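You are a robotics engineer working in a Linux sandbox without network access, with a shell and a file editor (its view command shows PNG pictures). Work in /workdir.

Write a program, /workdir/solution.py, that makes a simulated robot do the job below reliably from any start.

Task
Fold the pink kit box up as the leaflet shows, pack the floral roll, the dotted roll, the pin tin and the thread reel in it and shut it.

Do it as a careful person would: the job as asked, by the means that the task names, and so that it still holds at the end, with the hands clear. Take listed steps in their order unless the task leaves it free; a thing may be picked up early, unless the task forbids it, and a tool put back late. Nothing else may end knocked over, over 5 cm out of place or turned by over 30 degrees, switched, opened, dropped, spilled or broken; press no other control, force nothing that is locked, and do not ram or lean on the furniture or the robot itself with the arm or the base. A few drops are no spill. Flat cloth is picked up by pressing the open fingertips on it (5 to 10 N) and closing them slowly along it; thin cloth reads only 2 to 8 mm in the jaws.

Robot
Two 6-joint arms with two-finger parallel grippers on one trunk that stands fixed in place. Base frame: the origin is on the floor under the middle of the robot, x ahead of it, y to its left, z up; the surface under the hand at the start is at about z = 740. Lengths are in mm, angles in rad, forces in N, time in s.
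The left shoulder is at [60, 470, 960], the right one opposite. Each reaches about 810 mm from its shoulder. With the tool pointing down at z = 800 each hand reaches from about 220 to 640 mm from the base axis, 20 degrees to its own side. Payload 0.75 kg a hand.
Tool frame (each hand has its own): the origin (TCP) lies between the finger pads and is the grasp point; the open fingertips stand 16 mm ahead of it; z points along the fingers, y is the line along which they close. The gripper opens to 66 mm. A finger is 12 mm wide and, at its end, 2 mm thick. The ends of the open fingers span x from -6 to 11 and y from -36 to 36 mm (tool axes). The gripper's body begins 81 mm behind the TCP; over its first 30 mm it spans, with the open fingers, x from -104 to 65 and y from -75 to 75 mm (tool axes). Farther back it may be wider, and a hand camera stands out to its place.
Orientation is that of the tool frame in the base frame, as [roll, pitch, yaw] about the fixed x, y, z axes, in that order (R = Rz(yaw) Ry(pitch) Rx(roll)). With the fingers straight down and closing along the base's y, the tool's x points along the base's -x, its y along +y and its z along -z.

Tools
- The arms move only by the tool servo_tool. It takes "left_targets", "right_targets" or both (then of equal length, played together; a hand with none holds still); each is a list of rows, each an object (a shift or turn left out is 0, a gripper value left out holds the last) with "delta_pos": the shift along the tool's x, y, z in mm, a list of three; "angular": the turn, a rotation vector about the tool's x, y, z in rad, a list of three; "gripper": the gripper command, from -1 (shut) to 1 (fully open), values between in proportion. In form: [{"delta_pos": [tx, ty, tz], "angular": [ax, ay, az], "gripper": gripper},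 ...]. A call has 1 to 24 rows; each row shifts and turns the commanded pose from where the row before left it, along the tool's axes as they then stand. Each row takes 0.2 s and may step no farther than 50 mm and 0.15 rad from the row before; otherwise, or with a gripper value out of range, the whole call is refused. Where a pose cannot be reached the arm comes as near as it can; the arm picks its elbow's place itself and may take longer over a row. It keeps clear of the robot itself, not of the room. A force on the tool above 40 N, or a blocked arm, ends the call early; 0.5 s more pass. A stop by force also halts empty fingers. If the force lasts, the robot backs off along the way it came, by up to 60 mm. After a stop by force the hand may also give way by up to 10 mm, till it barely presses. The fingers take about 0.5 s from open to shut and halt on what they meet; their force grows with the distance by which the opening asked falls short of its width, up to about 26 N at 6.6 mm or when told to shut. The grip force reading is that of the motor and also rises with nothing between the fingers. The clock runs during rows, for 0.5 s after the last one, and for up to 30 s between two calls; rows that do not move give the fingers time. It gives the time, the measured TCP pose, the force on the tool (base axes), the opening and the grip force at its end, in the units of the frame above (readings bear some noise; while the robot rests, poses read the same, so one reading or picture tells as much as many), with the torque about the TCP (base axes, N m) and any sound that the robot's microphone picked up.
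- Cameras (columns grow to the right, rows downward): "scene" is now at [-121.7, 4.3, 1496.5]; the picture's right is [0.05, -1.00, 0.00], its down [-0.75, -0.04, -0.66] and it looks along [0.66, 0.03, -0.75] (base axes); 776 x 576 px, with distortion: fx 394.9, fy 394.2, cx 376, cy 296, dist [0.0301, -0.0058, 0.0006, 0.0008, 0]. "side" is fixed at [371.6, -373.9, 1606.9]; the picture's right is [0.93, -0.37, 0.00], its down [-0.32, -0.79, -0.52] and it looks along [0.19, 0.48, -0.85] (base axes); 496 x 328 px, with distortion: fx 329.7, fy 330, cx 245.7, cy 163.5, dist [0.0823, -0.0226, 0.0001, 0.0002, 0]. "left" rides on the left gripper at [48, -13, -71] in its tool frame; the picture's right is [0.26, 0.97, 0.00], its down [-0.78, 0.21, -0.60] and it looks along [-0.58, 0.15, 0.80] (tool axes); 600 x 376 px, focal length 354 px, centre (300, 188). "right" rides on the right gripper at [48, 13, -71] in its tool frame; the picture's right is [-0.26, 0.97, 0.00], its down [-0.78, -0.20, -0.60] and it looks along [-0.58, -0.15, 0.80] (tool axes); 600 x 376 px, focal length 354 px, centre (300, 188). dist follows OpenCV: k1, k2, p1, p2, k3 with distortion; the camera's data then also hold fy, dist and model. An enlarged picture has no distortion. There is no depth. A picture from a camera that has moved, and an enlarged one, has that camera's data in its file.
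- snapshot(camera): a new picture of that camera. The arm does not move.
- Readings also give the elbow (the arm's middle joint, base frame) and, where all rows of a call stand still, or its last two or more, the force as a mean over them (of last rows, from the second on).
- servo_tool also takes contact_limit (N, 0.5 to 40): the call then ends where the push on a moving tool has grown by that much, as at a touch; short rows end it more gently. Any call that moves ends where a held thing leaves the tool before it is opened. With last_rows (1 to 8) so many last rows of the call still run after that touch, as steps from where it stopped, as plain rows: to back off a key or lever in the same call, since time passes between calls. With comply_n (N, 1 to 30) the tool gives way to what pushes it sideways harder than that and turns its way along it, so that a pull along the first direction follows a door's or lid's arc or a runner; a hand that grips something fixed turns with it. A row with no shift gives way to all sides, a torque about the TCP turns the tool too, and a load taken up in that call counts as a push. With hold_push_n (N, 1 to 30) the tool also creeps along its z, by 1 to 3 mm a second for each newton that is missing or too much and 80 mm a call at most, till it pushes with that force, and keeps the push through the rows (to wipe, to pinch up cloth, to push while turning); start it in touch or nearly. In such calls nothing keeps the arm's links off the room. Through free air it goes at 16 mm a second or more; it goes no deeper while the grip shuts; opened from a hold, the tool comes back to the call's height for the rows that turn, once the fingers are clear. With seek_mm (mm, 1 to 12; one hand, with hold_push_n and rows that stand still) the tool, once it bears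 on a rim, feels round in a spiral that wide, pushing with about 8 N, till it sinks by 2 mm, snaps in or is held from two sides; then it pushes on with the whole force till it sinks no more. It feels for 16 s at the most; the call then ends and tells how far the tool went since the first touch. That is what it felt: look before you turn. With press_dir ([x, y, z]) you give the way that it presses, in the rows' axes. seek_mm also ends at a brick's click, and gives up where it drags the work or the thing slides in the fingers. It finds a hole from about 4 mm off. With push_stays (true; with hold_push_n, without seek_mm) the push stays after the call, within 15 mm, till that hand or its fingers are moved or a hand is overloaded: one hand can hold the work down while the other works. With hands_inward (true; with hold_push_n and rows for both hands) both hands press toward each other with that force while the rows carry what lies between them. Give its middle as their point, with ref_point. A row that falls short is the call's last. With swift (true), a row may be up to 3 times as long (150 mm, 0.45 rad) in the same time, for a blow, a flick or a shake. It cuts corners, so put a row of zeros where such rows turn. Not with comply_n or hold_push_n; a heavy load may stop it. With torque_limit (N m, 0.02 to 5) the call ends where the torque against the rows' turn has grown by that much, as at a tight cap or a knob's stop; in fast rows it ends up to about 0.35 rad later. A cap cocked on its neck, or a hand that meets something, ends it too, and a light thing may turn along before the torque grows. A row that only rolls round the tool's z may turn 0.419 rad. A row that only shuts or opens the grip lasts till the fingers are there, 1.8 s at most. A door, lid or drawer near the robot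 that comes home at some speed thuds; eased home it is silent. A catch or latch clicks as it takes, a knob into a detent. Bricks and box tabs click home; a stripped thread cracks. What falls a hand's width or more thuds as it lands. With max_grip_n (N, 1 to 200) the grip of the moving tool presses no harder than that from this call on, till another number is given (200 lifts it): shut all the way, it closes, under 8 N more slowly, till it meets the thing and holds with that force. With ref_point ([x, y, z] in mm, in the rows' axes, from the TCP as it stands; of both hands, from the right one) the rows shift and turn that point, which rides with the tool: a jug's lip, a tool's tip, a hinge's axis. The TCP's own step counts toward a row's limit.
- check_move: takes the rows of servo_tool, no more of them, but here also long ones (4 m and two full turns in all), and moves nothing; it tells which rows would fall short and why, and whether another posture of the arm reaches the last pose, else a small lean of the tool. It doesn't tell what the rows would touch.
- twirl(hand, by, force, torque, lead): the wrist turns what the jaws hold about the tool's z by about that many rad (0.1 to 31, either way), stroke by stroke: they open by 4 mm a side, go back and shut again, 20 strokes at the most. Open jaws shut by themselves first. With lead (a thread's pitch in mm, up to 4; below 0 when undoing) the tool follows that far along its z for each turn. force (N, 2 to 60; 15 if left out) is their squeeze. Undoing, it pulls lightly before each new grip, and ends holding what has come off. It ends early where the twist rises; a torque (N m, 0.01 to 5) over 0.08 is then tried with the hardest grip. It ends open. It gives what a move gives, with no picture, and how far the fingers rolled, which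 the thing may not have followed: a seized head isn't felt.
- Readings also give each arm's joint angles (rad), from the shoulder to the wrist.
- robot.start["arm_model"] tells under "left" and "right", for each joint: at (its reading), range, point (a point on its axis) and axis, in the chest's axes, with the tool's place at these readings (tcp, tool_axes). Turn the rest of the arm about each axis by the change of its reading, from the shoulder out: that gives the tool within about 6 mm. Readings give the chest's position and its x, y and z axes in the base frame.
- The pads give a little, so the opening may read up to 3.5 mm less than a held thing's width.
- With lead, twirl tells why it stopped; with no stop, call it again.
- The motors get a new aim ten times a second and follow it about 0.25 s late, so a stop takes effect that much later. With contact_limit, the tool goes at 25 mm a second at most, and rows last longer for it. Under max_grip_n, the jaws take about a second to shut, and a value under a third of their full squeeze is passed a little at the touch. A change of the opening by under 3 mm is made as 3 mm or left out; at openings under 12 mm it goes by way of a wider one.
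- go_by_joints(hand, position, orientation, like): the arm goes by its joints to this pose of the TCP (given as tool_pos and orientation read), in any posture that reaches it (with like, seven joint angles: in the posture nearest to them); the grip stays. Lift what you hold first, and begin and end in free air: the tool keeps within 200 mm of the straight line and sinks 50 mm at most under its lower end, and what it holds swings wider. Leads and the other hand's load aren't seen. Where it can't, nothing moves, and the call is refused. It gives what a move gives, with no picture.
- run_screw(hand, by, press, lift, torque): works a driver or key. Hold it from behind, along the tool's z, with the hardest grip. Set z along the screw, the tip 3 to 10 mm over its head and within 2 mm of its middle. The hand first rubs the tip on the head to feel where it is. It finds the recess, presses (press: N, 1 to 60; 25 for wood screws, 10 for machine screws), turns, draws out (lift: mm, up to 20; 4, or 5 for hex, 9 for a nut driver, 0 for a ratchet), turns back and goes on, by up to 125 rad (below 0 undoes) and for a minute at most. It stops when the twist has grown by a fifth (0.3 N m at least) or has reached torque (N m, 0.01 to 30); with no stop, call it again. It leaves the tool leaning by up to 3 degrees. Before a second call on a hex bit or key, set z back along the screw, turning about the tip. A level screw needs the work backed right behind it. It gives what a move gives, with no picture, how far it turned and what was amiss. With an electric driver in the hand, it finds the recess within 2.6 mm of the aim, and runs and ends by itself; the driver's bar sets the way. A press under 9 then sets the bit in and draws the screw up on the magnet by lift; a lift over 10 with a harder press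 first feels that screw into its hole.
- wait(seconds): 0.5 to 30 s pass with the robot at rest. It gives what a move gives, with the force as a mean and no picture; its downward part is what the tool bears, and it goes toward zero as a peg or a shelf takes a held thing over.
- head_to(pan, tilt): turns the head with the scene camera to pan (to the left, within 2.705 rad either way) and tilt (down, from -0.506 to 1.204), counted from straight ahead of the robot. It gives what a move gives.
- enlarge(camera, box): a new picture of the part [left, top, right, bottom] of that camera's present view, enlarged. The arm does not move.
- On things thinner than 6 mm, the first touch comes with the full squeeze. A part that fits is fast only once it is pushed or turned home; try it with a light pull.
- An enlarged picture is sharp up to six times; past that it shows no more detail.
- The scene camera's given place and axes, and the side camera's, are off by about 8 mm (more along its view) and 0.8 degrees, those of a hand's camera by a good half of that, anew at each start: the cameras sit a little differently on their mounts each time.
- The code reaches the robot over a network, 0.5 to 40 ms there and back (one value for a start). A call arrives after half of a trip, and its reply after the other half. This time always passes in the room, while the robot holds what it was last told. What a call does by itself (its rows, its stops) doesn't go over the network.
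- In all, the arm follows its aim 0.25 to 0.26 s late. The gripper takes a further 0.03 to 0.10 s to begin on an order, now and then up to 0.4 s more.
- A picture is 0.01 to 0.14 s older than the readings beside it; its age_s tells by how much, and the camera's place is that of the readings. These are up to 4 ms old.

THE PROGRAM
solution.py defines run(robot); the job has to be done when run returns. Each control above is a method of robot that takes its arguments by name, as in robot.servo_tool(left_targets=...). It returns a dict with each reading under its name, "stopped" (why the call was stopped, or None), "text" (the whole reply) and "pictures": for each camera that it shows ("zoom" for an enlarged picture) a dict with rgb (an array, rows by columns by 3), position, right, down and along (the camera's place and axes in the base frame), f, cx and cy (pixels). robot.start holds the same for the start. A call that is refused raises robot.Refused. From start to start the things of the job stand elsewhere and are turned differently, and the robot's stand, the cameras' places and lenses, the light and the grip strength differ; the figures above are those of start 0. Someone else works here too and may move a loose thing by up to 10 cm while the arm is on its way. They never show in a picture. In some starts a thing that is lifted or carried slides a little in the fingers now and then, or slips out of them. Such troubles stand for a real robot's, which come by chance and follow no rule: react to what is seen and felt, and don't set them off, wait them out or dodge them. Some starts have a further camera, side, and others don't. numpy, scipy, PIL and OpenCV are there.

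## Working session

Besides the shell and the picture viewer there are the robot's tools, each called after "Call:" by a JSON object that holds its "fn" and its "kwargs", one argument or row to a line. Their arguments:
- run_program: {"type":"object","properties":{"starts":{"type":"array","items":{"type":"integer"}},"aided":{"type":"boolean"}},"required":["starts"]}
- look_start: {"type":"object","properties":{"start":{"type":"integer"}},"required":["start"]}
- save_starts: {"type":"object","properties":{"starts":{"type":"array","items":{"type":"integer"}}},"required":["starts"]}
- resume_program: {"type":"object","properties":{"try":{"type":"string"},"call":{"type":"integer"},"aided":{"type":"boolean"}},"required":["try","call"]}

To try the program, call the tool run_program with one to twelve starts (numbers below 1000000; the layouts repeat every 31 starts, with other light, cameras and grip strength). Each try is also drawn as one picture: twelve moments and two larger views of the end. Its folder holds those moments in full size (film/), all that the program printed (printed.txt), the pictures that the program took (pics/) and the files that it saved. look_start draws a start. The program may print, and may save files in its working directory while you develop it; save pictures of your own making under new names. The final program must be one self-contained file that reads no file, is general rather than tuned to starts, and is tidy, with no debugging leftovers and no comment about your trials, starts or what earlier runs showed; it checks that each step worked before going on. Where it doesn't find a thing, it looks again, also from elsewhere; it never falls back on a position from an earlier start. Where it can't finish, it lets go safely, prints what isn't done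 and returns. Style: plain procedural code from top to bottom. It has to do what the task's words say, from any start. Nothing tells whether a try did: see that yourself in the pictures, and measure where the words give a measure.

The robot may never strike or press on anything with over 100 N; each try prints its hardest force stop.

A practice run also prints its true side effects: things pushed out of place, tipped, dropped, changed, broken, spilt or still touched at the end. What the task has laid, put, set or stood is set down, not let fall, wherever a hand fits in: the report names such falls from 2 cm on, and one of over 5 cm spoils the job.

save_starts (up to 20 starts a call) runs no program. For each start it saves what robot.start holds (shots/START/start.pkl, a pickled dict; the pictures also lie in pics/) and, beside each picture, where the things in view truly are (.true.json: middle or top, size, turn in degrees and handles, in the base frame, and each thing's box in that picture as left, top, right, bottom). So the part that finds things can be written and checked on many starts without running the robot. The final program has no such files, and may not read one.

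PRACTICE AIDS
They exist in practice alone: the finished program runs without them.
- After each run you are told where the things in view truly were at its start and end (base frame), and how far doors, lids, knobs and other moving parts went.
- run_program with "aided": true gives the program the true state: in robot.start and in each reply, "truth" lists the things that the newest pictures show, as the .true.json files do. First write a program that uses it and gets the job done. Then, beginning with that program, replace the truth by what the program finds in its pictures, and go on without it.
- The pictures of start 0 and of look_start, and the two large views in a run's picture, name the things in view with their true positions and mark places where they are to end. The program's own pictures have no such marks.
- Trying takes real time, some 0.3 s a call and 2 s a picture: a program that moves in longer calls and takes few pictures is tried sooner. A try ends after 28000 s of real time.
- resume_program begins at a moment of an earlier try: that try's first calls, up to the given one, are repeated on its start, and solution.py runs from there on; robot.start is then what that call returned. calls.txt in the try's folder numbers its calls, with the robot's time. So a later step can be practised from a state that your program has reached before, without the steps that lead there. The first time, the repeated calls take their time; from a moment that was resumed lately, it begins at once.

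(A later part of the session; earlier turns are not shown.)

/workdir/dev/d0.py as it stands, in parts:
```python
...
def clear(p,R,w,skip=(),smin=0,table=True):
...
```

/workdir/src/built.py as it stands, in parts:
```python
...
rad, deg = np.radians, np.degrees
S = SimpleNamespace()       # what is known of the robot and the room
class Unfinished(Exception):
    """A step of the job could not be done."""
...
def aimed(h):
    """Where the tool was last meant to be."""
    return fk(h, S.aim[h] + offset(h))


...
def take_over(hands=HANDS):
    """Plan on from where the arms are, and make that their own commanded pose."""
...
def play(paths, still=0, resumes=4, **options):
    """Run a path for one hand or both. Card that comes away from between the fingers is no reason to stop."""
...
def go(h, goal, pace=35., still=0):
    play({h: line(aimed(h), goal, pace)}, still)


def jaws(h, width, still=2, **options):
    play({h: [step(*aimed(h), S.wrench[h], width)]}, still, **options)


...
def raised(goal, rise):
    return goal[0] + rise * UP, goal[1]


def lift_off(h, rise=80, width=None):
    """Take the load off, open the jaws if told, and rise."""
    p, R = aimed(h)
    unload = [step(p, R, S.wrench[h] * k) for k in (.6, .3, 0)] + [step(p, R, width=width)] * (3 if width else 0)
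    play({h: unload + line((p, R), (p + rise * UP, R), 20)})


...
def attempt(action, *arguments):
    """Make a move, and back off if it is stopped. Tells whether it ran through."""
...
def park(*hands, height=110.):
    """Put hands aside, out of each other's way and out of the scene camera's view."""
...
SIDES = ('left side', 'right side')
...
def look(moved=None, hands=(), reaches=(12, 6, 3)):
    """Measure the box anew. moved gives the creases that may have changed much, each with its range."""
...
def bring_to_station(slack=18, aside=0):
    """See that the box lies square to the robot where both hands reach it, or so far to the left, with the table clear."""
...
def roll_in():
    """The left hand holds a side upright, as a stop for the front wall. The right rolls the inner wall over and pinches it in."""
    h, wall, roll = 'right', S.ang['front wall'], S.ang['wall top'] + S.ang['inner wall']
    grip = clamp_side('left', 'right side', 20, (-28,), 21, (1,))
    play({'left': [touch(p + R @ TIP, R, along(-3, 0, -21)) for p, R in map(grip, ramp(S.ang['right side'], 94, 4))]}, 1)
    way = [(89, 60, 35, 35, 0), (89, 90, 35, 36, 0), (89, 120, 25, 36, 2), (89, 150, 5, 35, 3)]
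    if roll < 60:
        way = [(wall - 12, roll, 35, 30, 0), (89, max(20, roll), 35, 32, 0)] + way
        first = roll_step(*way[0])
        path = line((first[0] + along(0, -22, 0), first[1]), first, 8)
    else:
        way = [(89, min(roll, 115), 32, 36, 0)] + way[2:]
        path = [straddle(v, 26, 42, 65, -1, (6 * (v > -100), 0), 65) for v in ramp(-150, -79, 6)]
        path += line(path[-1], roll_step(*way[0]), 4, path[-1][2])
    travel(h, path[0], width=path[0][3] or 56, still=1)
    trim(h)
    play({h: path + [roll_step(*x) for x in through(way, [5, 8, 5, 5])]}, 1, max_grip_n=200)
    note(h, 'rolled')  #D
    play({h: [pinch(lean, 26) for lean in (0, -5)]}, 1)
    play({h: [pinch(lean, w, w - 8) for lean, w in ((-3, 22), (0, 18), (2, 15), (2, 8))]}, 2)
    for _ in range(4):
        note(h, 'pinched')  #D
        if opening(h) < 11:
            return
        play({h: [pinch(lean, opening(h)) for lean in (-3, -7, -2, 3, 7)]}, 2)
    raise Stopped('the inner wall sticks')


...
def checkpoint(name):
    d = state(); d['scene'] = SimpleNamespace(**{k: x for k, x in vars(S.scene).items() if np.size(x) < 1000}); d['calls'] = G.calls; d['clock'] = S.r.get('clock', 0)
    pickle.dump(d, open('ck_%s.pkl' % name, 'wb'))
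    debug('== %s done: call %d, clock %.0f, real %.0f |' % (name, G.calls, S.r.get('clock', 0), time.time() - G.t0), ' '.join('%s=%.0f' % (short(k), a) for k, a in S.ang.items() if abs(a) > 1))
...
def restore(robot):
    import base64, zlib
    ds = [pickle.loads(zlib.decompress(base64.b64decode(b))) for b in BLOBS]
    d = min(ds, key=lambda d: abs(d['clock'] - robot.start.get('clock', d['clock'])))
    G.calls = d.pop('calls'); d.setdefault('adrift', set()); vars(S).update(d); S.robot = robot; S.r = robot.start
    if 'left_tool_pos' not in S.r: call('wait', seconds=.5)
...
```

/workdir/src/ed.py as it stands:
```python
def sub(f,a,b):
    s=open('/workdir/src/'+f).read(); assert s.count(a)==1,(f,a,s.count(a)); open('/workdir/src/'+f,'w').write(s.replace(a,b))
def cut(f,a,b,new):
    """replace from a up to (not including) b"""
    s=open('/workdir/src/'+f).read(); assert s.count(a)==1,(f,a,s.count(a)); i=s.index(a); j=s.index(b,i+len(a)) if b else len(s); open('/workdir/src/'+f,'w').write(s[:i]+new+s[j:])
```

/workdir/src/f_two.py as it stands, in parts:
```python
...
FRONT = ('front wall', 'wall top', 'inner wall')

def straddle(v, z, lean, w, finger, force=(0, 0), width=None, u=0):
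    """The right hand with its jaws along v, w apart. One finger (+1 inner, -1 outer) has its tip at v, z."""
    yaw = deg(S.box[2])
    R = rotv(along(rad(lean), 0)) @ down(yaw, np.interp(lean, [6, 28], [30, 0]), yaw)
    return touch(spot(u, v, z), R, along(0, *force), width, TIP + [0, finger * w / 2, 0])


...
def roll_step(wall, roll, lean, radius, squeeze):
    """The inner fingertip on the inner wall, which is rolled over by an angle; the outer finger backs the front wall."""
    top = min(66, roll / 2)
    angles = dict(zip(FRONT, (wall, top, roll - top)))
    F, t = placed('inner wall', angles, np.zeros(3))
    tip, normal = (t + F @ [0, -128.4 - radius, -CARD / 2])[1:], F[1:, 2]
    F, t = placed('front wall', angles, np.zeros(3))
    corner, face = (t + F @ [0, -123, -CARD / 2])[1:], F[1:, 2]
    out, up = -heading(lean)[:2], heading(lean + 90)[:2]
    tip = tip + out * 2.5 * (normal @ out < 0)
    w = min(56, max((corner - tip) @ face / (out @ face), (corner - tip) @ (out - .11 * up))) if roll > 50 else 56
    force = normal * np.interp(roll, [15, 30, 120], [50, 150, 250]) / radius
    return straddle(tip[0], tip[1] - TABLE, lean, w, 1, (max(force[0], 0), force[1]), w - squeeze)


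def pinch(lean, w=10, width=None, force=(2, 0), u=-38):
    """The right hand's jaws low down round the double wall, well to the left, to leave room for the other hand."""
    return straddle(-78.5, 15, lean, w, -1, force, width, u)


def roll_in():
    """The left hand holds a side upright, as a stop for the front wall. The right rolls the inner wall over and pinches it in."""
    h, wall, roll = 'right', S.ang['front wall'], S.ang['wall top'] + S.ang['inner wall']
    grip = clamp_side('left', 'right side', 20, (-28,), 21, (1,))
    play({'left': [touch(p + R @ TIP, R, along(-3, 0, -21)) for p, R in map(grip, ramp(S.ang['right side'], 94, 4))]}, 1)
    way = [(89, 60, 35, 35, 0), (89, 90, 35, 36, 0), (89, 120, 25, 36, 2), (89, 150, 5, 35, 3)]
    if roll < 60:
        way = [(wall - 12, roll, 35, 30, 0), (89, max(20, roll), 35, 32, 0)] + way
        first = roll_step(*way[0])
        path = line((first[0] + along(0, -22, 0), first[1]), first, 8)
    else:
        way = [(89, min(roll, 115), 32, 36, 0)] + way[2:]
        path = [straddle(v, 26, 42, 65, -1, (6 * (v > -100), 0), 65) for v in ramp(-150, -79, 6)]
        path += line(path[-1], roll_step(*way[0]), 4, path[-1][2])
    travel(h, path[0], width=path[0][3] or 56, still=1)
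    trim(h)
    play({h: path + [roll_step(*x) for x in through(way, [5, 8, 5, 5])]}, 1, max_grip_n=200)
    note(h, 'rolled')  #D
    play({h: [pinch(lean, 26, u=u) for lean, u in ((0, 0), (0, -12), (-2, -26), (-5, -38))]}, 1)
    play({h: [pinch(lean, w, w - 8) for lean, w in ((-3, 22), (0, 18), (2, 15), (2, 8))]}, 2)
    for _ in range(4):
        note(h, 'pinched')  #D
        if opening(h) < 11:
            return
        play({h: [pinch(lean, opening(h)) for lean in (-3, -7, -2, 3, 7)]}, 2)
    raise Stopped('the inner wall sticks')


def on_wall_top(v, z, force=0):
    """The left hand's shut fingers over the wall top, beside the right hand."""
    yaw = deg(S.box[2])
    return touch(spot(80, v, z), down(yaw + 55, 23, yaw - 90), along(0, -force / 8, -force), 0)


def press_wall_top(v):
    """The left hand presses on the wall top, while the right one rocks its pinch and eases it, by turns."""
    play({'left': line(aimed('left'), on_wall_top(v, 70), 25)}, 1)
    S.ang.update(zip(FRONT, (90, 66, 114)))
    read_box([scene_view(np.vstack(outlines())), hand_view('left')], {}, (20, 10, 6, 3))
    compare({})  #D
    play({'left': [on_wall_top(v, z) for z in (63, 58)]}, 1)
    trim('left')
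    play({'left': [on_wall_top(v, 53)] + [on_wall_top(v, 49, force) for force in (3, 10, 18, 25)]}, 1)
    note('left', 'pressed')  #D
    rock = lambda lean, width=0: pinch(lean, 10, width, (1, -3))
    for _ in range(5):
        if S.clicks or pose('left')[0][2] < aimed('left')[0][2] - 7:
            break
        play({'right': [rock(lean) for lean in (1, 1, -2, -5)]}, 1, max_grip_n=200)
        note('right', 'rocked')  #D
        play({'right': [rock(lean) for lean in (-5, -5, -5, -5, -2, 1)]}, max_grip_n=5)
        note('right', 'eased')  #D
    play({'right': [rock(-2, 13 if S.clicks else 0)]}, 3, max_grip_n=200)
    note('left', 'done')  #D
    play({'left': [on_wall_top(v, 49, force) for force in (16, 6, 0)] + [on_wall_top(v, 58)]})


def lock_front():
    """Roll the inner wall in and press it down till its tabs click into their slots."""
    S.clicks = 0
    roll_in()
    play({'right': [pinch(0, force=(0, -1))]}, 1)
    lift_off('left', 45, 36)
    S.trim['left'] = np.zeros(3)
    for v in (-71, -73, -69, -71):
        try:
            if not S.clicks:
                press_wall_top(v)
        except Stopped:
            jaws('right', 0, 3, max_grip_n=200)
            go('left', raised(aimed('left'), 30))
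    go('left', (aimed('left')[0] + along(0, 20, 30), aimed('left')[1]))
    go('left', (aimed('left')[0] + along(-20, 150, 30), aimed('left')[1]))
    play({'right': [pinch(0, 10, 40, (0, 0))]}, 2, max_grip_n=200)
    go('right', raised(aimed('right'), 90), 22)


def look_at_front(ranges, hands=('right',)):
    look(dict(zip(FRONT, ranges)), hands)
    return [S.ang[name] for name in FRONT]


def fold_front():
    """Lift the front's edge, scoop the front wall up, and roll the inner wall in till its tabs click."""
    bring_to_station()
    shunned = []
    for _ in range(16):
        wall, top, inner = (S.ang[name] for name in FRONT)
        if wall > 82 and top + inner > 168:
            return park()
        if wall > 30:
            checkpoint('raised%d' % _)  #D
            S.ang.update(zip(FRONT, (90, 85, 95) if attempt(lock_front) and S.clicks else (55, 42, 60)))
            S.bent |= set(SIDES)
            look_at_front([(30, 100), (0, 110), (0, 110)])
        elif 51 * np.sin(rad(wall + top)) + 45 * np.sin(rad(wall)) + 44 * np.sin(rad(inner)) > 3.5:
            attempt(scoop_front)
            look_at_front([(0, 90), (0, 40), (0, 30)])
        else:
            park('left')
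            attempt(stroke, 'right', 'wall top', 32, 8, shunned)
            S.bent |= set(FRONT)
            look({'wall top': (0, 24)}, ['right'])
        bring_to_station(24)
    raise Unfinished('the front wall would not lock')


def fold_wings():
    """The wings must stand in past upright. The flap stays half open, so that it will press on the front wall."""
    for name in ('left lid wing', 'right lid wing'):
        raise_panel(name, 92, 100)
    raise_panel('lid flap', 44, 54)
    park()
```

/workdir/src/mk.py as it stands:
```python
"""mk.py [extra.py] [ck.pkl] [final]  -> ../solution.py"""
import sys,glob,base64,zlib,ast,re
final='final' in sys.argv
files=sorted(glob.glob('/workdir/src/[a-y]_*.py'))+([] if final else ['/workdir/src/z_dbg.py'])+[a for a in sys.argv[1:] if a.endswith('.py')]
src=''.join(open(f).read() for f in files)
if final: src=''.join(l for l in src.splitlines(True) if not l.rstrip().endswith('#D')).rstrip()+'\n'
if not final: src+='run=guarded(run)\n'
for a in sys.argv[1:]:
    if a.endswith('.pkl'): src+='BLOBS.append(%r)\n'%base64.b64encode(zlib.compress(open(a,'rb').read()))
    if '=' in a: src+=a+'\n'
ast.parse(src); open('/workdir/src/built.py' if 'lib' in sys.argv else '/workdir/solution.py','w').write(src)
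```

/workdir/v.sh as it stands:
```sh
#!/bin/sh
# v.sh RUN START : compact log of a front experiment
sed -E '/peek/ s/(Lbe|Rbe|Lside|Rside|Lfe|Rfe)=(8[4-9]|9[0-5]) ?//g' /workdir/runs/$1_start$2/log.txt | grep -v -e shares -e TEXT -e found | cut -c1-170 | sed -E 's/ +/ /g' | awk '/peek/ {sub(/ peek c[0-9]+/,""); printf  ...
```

Call:
{"fn": "resume_program", "kwargs": {
  "try": "060_start28",
  "call": 268,
  "aided": true
}}

```text
start 28: the program ran to its end; ended at 649 s after 38 calls; force stops 0; side effects: none; picture: runs/072_start28/film.png
truly, at the start (base frame, mm): pink kit box middle [407.0, 340.0, 741.0], turned -93.0 degrees; floral roll middle [470.0, 33.0, 754.0], turned 46.0 degrees; pink kit box inside top [409.0, 340.0, 743.0], turned -93.0 degrees; dotted roll middle [471.0, -60.0, 754.0], turned 83.0 degrees; pin tin middle [362.0, -104.0, 750.0], turned -74.0 degrees; thread reel middle [320.0, -5.0, 757.0], turned -151.0 degrees; pink kit box front wall middle [308.0, 345.0, 741.0], turned to -0.0 degrees (shut 90.0, open 0.0); pink kit box wall top middle [282.0, 346.0, 741.0], turned to -0.0 degrees (shut 90.0, open 0.0); pink kit box inner wall middle [257.0, 347.0, 741.0], turned to 0.0 degrees (shut 90.0, open 0.0); pink kit box left front ear middle [312.0, 469.0, 741.0], turned to -0.0 degrees (shut 90.0, open 0.0); pink kit box left side middle [413.0, 464.0, 741.0], turned to 0.0 degrees (shut 90.0, open 0.0); pink kit box right front ear middle [299.0, 221.0, 741.0], turned to -0.0 degrees (shut 90.0, open 0.0); pink kit box right side middle [401.0, 216.0, 741.0], turned to 0.0 degrees (shut 90.0, open 0.0); pink kit box back wall middle [506.0, 335.0, 741.0], turned to -0.0 degrees (shut 90.0, open 0.0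); pink kit box left back ear middle [512.0, 459.0, 741.0], turned to 0.0 degrees (shut 90.0, open 0.0); pink kit box right back ear middle [500.0, 211.0, 741.0], turned to 0.0 degrees (shut 90.0, open 0.0)
truly, at the end (base frame, mm): pink kit box middle [361.0, 59.0, 742.0], turned -2.0 degrees; floral roll middle [363.0, -242.0, 754.0], turned 0.0 degrees; pink kit box inside top [361.0, 61.0, 743.0], turned -2.0 degrees; dotted roll middle [522.0, -183.0, 754.0], turned 180.0 degrees; pin tin middle [441.0, -163.0, 750.0], turned -1.0 degrees; thread reel middle [306.0, -158.0, 757.0], turned -116.0 degrees; pink kit box wall top middle [359.0, -15.0, 787.0], turned to 84.5 degrees (shut 90.0, open 0.0); pink kit box left front ear middle [285.0, -12.0, 765.0], turned to 89.6 degrees (shut 90.0, open 0.0); pink kit box inner wall middle [359.0, -11.0, 765.0], turned to 94.6 degrees (shut 90.0, open 0.0); pink kit box front wall middle [359.0, -18.0, 764.0], turned to 89.4 degrees (shut 90.0, open 0.0); pink kit box right back ear middle [438.0, 128.0, 763.0], turned to 94.2 degrees (shut 90.0, open 0.0); pink kit box left side middle [259.0, 62.0, 764.0], turned to 88.9 degrees (shut 90.0, open 0.0); pink kit box back wall middle [363.0, 158.0, 742.0], turned to -0.1 degrees (shut 90.0, open 0.0); pink kit box right side middle [462.0, 56.0, 764.0], turned to 91.6 degrees (shut 90.0, open 0.0); pink kit box right lid wing middle [480.0, 252.0, 742.0], turned to 0.1 degrees (shut 90.0, open 0.0); pink kit box lid middle [366.0, 252.0, 742.0], turned to 0.1 degrees (shut 90.0, open 0.0)
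truly, parts that move: pink kit box front wall turns from 90 (shut) to 0 (open) degrees: -0 at the start, -0 to 90.7 on the way, 89.4 at the end; pink kit box wall top turns from 90 (shut) to 0 (open) degrees: -0 at the start, -0 to 84.5 on the way, 84.5 at the end; pink kit box inner wall turns from 90 (shut) to 0 (open) degrees: 0 at the start, 0 to 113.5 on the way, 94.6 at the end; pink kit box left front ear turns from 90 (shut) to 0 (open) degrees: -0 at the start, -0 to 97.8 on the way, 89.6 at the end; pink kit box left side turns from 90 (shut) to 0 (open) degrees: 0 at the start, 0 to 88.9 on the way, 88.9 at the end; pink kit box right front ear turns from 90 (shut) to 0 (open) degrees: -0 at the start, -0 to 91.2 on the way, 89.6 at the end; pink kit box right side turns from 90 (shut) to 0 (open) degrees: 0 at the start, 0 to 92 on the way, 91.6 at the end; pink kit box back wall turns from 90 (shut) to 0 (open) degrees: -0 at the start, -0.8 to -0 on the way, -0.1 at the end
```

```bash
cd /workdir; ./v.sh 072 28; grep shares runs/072_start28/log.txt
```

```text
clamp right side cost 1.9 -28 1
 card 2.1 [-0.6 0.5 -1.3]
STOP stopped in row 14 (right hand): the held thing left the tool; the commanded pose is now the measured one
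 rolled w22.7 g2 F [-0.1 1. 3.7] off [-0.9 -2.5 -4.7] tip [ -1. -67.7 14.3]  => front=88 inner=91 top=69
 pinched w8.6 g17 F [8.5 9. 0.3] off [10.5 4.5 4.4] tip [-27.3 -69.7 19.7]  => front=90 inner=114 top=66
 c291 t634 box 370 60 -1.5 (+9 +0 +1) Rfe=95(90!)
 pressed w0.0 g17 F [-1. 4.3 31. ] off [-0.4 0.3 2.1] tip [ 79.6 -70.6 51.1]  => front=90 inner=112 top=68
 rocked w8.8 g17 F [ 4.8 -2.1 4.6] off [17.7 -2.3 4.8] tip [-20.1 -75.2 19.5]  => front=90 inner=108 top=72
 HEARD click, click
 eased w9.2 g6 F [9.4 8.1 1.1] off [15.5 -2.1 1.7] tip [-22.3 -75.2 16.9]  => front=90 inner=97 top=84
 done w0.0 g17 F [ 0. 2.2 25.5] off [-0.9 0.9 0.4] tip [ 79.1 -70. 49.3]  => front=89 inner=95 top=84  => front=89 inner=95 top=84
   shares [90. 97.]
```

```bash
cd /workdir/src; cat > /tmp/e.py <<'E'
from ed import *
f='f_two.py'
sub(f,"def straddle(v, z, lean, w, finger, force=(0, 0), width=None, u=0):","def straddle(v, z, lean, w, finger, force=(0, 0), width=None, u=-22):")
sub(f,"(max(force[0], 0), force[1]), w - squeeze)","(max(force[0], 0), force[1]), w - squeeze, np.interp(roll, [20, 120], [-22, -38]))")
sub(f,"def pinch(lean, w=10, width=None, force=(2, 0), u=-38):","def pinch(lean, w=10, width=None, force=(2, 0)):")
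sub(f,"-1, force, width, u)","-1, force, width, -38)")
sub(f,"[pinch(lean, 26, u=u) for lean, u in ((0, 0), (0, -12), (-2, -26), (-5, -38))]","[pinch(lean, 26) for lean in (0, -5)]")
sub(f,"""    play({'right': [rock(-2, 13 if S.clicks else 0)]}, 3, max_grip_n=200)
""","""    play({'right': [rock(-2, 13 if S.clicks else 0)]}, 2, max_grip_n=200)
    play({'left': [on_wall_top(v, 49, 30 if S.clicks else 22)]}, 3)
""")
sub(f,"""            if not S.clicks:
                press_wall_top(v)
        except Stopped:
            jaws('right', 0, 3, max_grip_n=200)
            go('left', raised(aimed('left'), 30))
""","""            press_wall_top(v)
        except Stopped:
            jaws('right', 0, 3, max_grip_n=200)
            go('left', raised(aimed('left'), 30))
        if S.clicks:
            break
""")
cut(f,'def look_at_front(','def fold_wings','''def fold_front():
    """Lift the front's edge, scoop the front wall up, and roll the inner wall in till its tabs click."""
    bring_to_station()
    shunned, presses, S.bent = [], 0, set(SIDES + FRONT)
    for _ in range(16):
        wall, top, inner = (S.ang[name] for name in FRONT)
        if wall > 80 and top + inner > 150 and (S.clicks or presses > 3):
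            S.ang.update({**dict(zip(FRONT, (89.5, 85, 94))), 'left front ear': 90, 'right front ear': 90})
            S.bent.clear()
            return
        bring_to_station(24)
        if wall > 30:
            checkpoint('raised%d' % _)  #D
            presses += attempt(lock_front)
            S.ang.update(zip(FRONT, (89, 85, 94) if S.clicks else (52, 38, 70)))
            park()
            look(dict(zip(FRONT, [(30, 100), (0, 100), (0, 115)])))
        elif 51 * np.sin(rad(wall + top)) + 45 * np.sin(rad(wall)) + 44 * np.sin(rad(inner)) > 3.5:
            attempt(scoop_front)
            look(dict(zip(FRONT, [(0, 90), (0, 40), (0, 30)])), ['right'])
        else:
            park('left')
            attempt(stroke, 'right', 'wall top', 32, 8, shunned)
            look({'wall top': (0, 24)}, ['right'])
    raise Unfinished('the front wall would not lock')


''')
E
PYTHONPATH=. python3 /tmp/e.py; cat > x5.py <<'E'


def run(robot):
    restore(robot)
    take_over()
    S.station[0] = S.box[0]
    roll_in()
    play({'right': [pinch(0, 10, 30, (0, 0))]}, 2, max_grip_n=200)
    play({'right': [straddle(-110, 30, 30, 60, -1, width=65)]}, 2)
    go('right', raised(aimed('right'), 90), 22)
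    lift_off('left', 100, 36)
    park()
    S.ang.update(zip(FRONT, (52, 38, 70)))
    S.bent = set(SIDES + FRONT)
    look(dict(zip(FRONT, [(30, 100), (0, 100), (0, 115)])))
    fold_front()
    checkpoint('front')
E
python3 mk.py x5.py ck28_raised.pkl
```

```text
(no output)
```

Call:
{"fn": "resume_program", "kwargs": {
  "try": "060_start28",
  "call": 268,
  "aided": true
}}

```text
start 28: the program ran to its end; ended at 689 s after 55 calls; force stops 0; side effects: none; picture: runs/073_start28/film.png
truly, at the start (base frame, mm): pink kit box middle [407.0, 340.0, 741.0], turned -93.0 degrees; floral roll middle [470.0, 33.0, 754.0], turned 46.0 degrees; pink kit box inside top [409.0, 340.0, 743.0], turned -93.0 degrees; dotted roll middle [471.0, -60.0, 754.0], turned 83.0 degrees; pin tin middle [362.0, -104.0, 750.0], turned -74.0 degrees; thread reel middle [320.0, -5.0, 757.0], turned -151.0 degrees; pink kit box front wall middle [308.0, 345.0, 741.0], turned to -0.0 degrees (shut 90.0, open 0.0); pink kit box wall top middle [282.0, 346.0, 741.0], turned to -0.0 degrees (shut 90.0, open 0.0); pink kit box inner wall middle [257.0, 347.0, 741.0], turned to 0.0 degrees (shut 90.0, open 0.0); pink kit box left front ear middle [312.0, 469.0, 741.0], turned to -0.0 degrees (shut 90.0, open 0.0); pink kit box left side middle [413.0, 464.0, 741.0], turned to 0.0 degrees (shut 90.0, open 0.0); pink kit box right front ear middle [299.0, 221.0, 741.0], turned to -0.0 degrees (shut 90.0, open 0.0); pink kit box right side middle [401.0, 216.0, 741.0], turned to 0.0 degrees (shut 90.0, open 0.0); pink kit box back wall middle [506.0, 335.0, 741.0], turned to -0.0 degrees (shut 90.0, open 0.0); pink kit box left back ear middle [512.0, 459.0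, 741.0], turned to 0.0 degrees (shut 90.0, open 0.0); pink kit box right back ear middle [500.0, 211.0, 741.0], turned to 0.0 degrees (shut 90.0, open 0.0)
truly, at the end (base frame, mm): pink kit box middle [364.0, 68.0, 742.0], turned -4.0 degrees; floral roll middle [363.0, -242.0, 754.0], turned 0.0 degrees; pink kit box inside top [364.0, 70.0, 743.0], turned -4.0 degrees; dotted roll middle [522.0, -183.0, 754.0], turned 180.0 degrees; pin tin middle [441.0, -163.0, 750.0], turned -1.0 degrees; thread reel middle [306.0, -158.0, 757.0], turned -116.0 degrees; pink kit box lid flap middle [383.0, 350.0, 742.0], turned to 0.0 degrees (shut 90.0, open 0.0); pink kit box left lid wing middle [263.0, 271.0, 742.0], turned to 0.0 degrees (shut 90.0, open 0.0); pink kit box lid middle [377.0, 261.0, 742.0], turned to 0.1 degrees (shut 90.0, open 0.0); pink kit box right lid wing middle [491.0, 256.0, 742.0], turned to 0.1 degrees (shut 90.0, open 0.0); pink kit box left back ear middle [293.0, 148.0, 764.0], turned to 86.3 degrees (shut 90.0, open 0.0); pink kit box back wall middle [371.0, 167.0, 742.0], turned to -0.1 degrees (shut 90.0, open 0.0); pink kit box wall top middle [359.0, -5.0, 786.0], turned to 93.2 degrees (shut 90.0, open 0.0); pink kit box front wall middle [359.0, -9.0, 764.0], turned to 89.4 degrees (shut 90.0, open 0.0); pink kit box left front ear middle [286.0, 0.0, 764.0], turned to 89.6 degrees (shut 90.0, open 0.0); pink kit box inner wall middle [360.0, -1.0, 764.0], turned to 85.9 degrees (shut 90.0, open 0.0)
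truly, parts that move: pink kit box front wall turns from 90 (shut) to 0 (open) degrees: -0 at the start, -0 to 90.6 on the way, 89.4 at the end; pink kit box wall top turns from 90 (shut) to 0 (open) degrees: -0 at the start, -0 to 95.1 on the way, 93.2 at the end; pink kit box inner wall turns from 90 (shut) to 0 (open) degrees: 0 at the start, 0 to 116.8 on the way, 85.9 at the end; pink kit box left front ear turns from 90 (shut) to 0 (open) degrees: -0 at the start, -0 to 97.8 on the way, 89.6 at the end; pink kit box left side turns from 90 (shut) to 0 (open) degrees: 0 at the start, 0 to 89.8 on the way, 89.8 at the end; pink kit box right front ear turns from 90 (shut) to 0 (open) degrees: -0 at the start, -0 to 91.2 on the way, 89.6 at the end; pink kit box right side turns from 90 (shut) to 0 (open) degrees: 0 at the start, 0 to 92 on the way, 91.4 at the end; pink kit box back wall turns from 90 (shut) to 0 (open) degrees: -0 at the start, -0.8 to 0.1 on the way, -0.1 at the end
```

```bash
cd /workdir; ./v.sh 073 28; grep shares runs/073_start28/log.txt
```

```text
clamp right side cost 1.9 -28 1
 card 2.1 [-0.7 -0.1 -0.6]
 rolled w22.1 g1 F [0.1 0.3 4.2] off [ 4. -2. -1.5] tip [-34.1 -66.9 17.5]  => front=90 inner=89 top=71
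 pinched w8.4 g22 F [1.8 2.2 0.4] off [2.2 5. 1.5] tip [-35.8 -69.4 16.7]  => front=90 inner=113 top=66
 c289 t637 box 376 64 -1.4 (+9 +0 +1) front=49(52!) top=51(38!) inner=47(58!) Lfe=88(83!)
== raised0 done: call 289, clock 637, real 88 | front=49 top=51 inner=47 Lside=83 Lfe=88 Lbe=87 Rside=83 Rfe=95 Rbe=97
clamp right side cost 1.9 -28 1
 card 2.1 [-1.3 0.8 -1.6]
 rolled w24.1 g1 F [-0.8 -1.1 4.5] off [-0.1 2.7 -0. ] tip [-38.3 -62.3 18.9]  => front=88 inner=99 top=60
 pinched w8.8 g13 F [0.1 3.1 0.8] off [0.7 9.3 8.6] tip [-37.5 -64.9 23.7]  => front=90 inner=117 top=63
 c306 t670 box 372 68 -3.3 (+8 +0 -0) Rfe=95(90!)
 pressed w0.0 g16 F [ 2.7 0. 32.7] off [-0.4 -1.4 2.7] tip [ 79.7 -72.5 51.7]  => front=90 inner=111 top=69
 rocked w9.0 g22 F [ -3.4 -10.2 10.3] off [ 7.7 -1.3 7.8] tip [-30.2 -74.4 22.4]  => front=90 inner=109 top=72
 HEARD click, click
 eased w9.4 g3 F [3.5 4.6 2. ] off [ 7.2 -0.5 2.8] tip [-30.7 -73.6 17.9]  => front=90 inner=93 top=87
 done w0.0 g16 F [ 2.1 2. 36.4] off [-0.4 0.1 -0.1] tip [ 79.6 -70.9 48.9]  => front=90 inner=85 top=95
 c323 t689 box 373 69 -3.7 (+9 +1 +0) front=86(89!) top=71(93!) inner=94(86!)
== front done: call 323, clock 689, real 204 | front=90 top=85 inner=94 Lside=89 Lfe=90 Lbe=87 Rside=92 Rfe=90 Rbe=96
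   shares [94.]
   shares [89. 94.]
   shares [91.]
```

```bash
cd /workdir/src; python3 - <<'E'
from ed import *
sub('f_two.py',"30 if S.clicks else 22","27 if S.clicks else 22")
E
python3 mk.py lib; timeout 500 python3 dry.py 0 23 2>&1 | tail -12 | cut -c1-200; python3 mk.py; df -h /workdir | tail -1; du -sh /workdir/runs
```

```text
    press_wall_top(v)
    ~~~~~~~~~~~~~~^^^
  File "/workdir/src/built.py", line 1574, in press_wall_top
    read_box([scene_view(np.vstack(outlines())), hand_view('left')], {}, (20, 10, 6, 3))
    ~~~~~~~~^^^^^^^^^^^^^^^^^^^^^^^^^^^^^^^^^^^^^^^^^^^^^^^^^^^^^^^^^^^^^^^^^^^^^^^^^^^^
  File "/workdir/src/built.py", line 766, in read_box
    shares, knowledge = fit_box(views, reaches)
                        ~~~~~~~^^^^^^^^^^^^^^^^
  File "/workdir/src/built.py", line 715, in fit_box
    wobble = [([.3] * 3 + [.0004] * 3 if view.camera == 'scene' else [.5] * 3 + [.0015] * 3) for view in views]
                                         ^^^^^^^^^^^
AttributeError: 'NoneType' object has no attribute 'camera'
/dev/vda        252G  4.8G   77G   6% /
3.3G	/workdir/runs
```

```bash
cd /workdir/src; cat dry.py | cut -c1-220
```

```text
"""kinematic dry run over layouts"""
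import built as B, sys, json, glob, pickle, time
from built import *
ROOM={0:(306,-420),7:(306,-420),8:(245,-290),21:(245,-290)}
class Refused(Exception): pass
W={'left':66.,'right':66.}; held={}; T=SimpleNamespace(t=0,rows=0)
def P(*a): print(*a)
def q7(h,q):
    s=-SIGN[h]; q=q*[s,1,1,s,1,s]; return [q[0],q[1],0,q[2],q[3],q[4],q[5]]
def call(name,**a):
    G.calls+=1; T.t+=.55
    if name=='wait': T.t+=a['seconds']
    if name=='servo_tool':
        for h in HANDS:
            for r in a.get(h+'_targets',[]):
                assert norm(np.array(r['delta_pos']))<=50 and norm(np.array(r['angular']))<=.15
                if 'gripper' in r: W[h]=(r['gripper']+1)*33
        T.t+=.2*max(len(a.get(h+'_targets',[])) for h in HANDS)
        st=[f.name for f in traceback.extract_stack()]
        for h in HANDS:
            if W[h]<1 and h+'_targets' in a:
                if 'grip_card' in st: W[h]=1.8
                if 'take' in st: W[h]=THINGS[held['n']][0]-1
        if 'lock_front' in st: S.clicks+=1
    S.r={'text':'','clock':T.t,'stopped':None,**{h+'_opening':W[h] for h in HANDS},**{h+'_gripper_force':8 for h in HANDS},**{h+'_force':[0,0,0] for h in HANDS}}
    return S.r
import traceback
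def audit(paths):
    st=[f.name for f in traceback.extract_stack() if 'built' in f.filename and f.name not in('play','attempt')]
    for h,path in paths.items():
        q=S.aim[h]; worst=0; jump=0; lim=9
        for x in path:
            q1=ik(h,x[0],x[1],q); jump=max(jump,abs(q1-q).max()); q=q1
            lim=min(lim,(q-LIMITS[:,0]).min(),(LIMITS[:,1]-q).min()); worst=max(worst,norm(fk(h,q)[0]-x[0]))
        c=strain(h,path); g=gap(h,path) if len(paths)==1 else 99
        if c>=10 or g<12 or lim<.03 or worst>1 or jump>.65: P('   !!',h,'/'.join(st[-3:]),'strain %.2f gap %.0f lim %.2f err %.0f jump %.2f'%(c,g,lim,worst,jump))
def look(moved=None,hands=(),reaches=None):
    T.t+=2
    for k in moved or {}:
        a=S.ang[k]; st=[f.name for f in traceback.extract_stack()]
        if 'raise_panel' in st: S.ang[k]=31 if a<20 else 52 if a<45 else 103 if 'wing' in k else 81
        elif 'fold_ear' in st and 'ear' in k: S.ang[k]=89
        elif k=='wall top' and a==0: S.ang[k]=6
        elif k=='front wall' and a==0: S.ang[k]=53
        elif k=='back wall' and a==0: S.ang[k]=23
    return [None,None]
def take(h,name,az,lean): held['n']=name; take0(h,name,az,lean)
take0=B.take
def run1(s):
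    d=pickle.load(open(f'../shots/{s}/start.pkl','rb')); th={}
    for f in glob.glob(f'../shots/{s}/pics/*.true.json'):
        for t in json.load(open(f))['things']: th[t['name']]=t
    rb=SimpleNamespace(start=d,Refused=Refused); B.joints=joints0; B.take_over=lambda *a:None; begin(rb)
    for h in HANDS: S.aim[h]=S.cmd[h]=joints0(h); S.way[h],S.wrench[h],S.trim[h]=np.zeros(6),NO_FORCE,np.zeros(3)
    B.joints=lambda h:S.aim[h]; T.t=75; G.calls=35
    c=d['pictures']['scene']; S.scene=SimpleNamespace(camera='scene',p=np.array(c['position']),R=axes_of(c))
    b=th['pink kit box']; S.box=np.r_[b['centre'][:2],rad(b['yaw'])]
    S.near,S.right=ROOM.get(s,(245,-380)); S.leaflet=(680 if s not in(0,4,7,9,26) else 800,0,420)
    true={k:np.r_[th[k]['centre'][:2],th[k]['yaw']+90] for k in THINGS}
    B.find_things=lambda names:S.things.update({k:S.things.get(k,true[k]) for k in names})
    B.find_in=lambda v,n:S.things[n]
    P('=====',s,S.box[:2],deg(S.box[2])); t0=time.time()
    B.park()
    try:
        for w,_ in STEPS[1:STOP]: w()
        P('   done calls',G.calls,'t %.0f'%T.t,'cpu %.0f'%(time.time()-t0))
    except (Unfinished,Stopped) as e: P('   GAVE UP',e)
joints0=B.joints
V=[a for a in sys.argv[1:] if a.startswith('v:')]; KEYS=V[0][2:].split(',') if V else []
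STOP=int(([a[2:] for a in sys.argv[1:] if a.startswith('s:')]+[9])[0])
def dbg(*a):
    if any(str(a[0]).strip().startswith(k) for k in KEYS+['FAILED']): print('  ',*a)
B.call=call; B.audit=audit; B.look=look; B.take=take; B.debug=dbg
for n in('checkpoint','peek','show','note','keep'): setattr(B,n,lambda *a:None)
B.scene_view=B.hand_view=lambda *a:None
for s in sys.argv[1:]:
    if s.isdigit(): run1(int(s))
```

```bash
cd /workdir/src; sed -i "s/for n in('checkpoint','peek','show','note','keep')/for n in('checkpoint','peek','show','note','keep','read_box','compare')/" dry.py; timeout 500 python3 dry.py 0 23 2>&1 | tail -12 | cut -c1-200
```

```text
===== 0 [550. 267.] 4.0
   !! left fold_wings/raise_panel/fold_over strain 0.99 gap 426 lim 0.66 err 0 jump 0.74
   !! left raise_panel/fold_over/step_off strain 1.06 gap 415 lim 0.68 err 0 jump 0.70
   done calls 349 t 986 cpu 11
===== 23 [433. 218.] -5.0
   !! left fold_wings/raise_panel/fold_over strain 1.02 gap 424 lim 0.66 err 0 jump 0.72
   !! left raise_panel/fold_over/step_off strain 1.05 gap 413 lim 0.69 err 0 jump 0.67
   done calls 342 t 967 cpu 8
```

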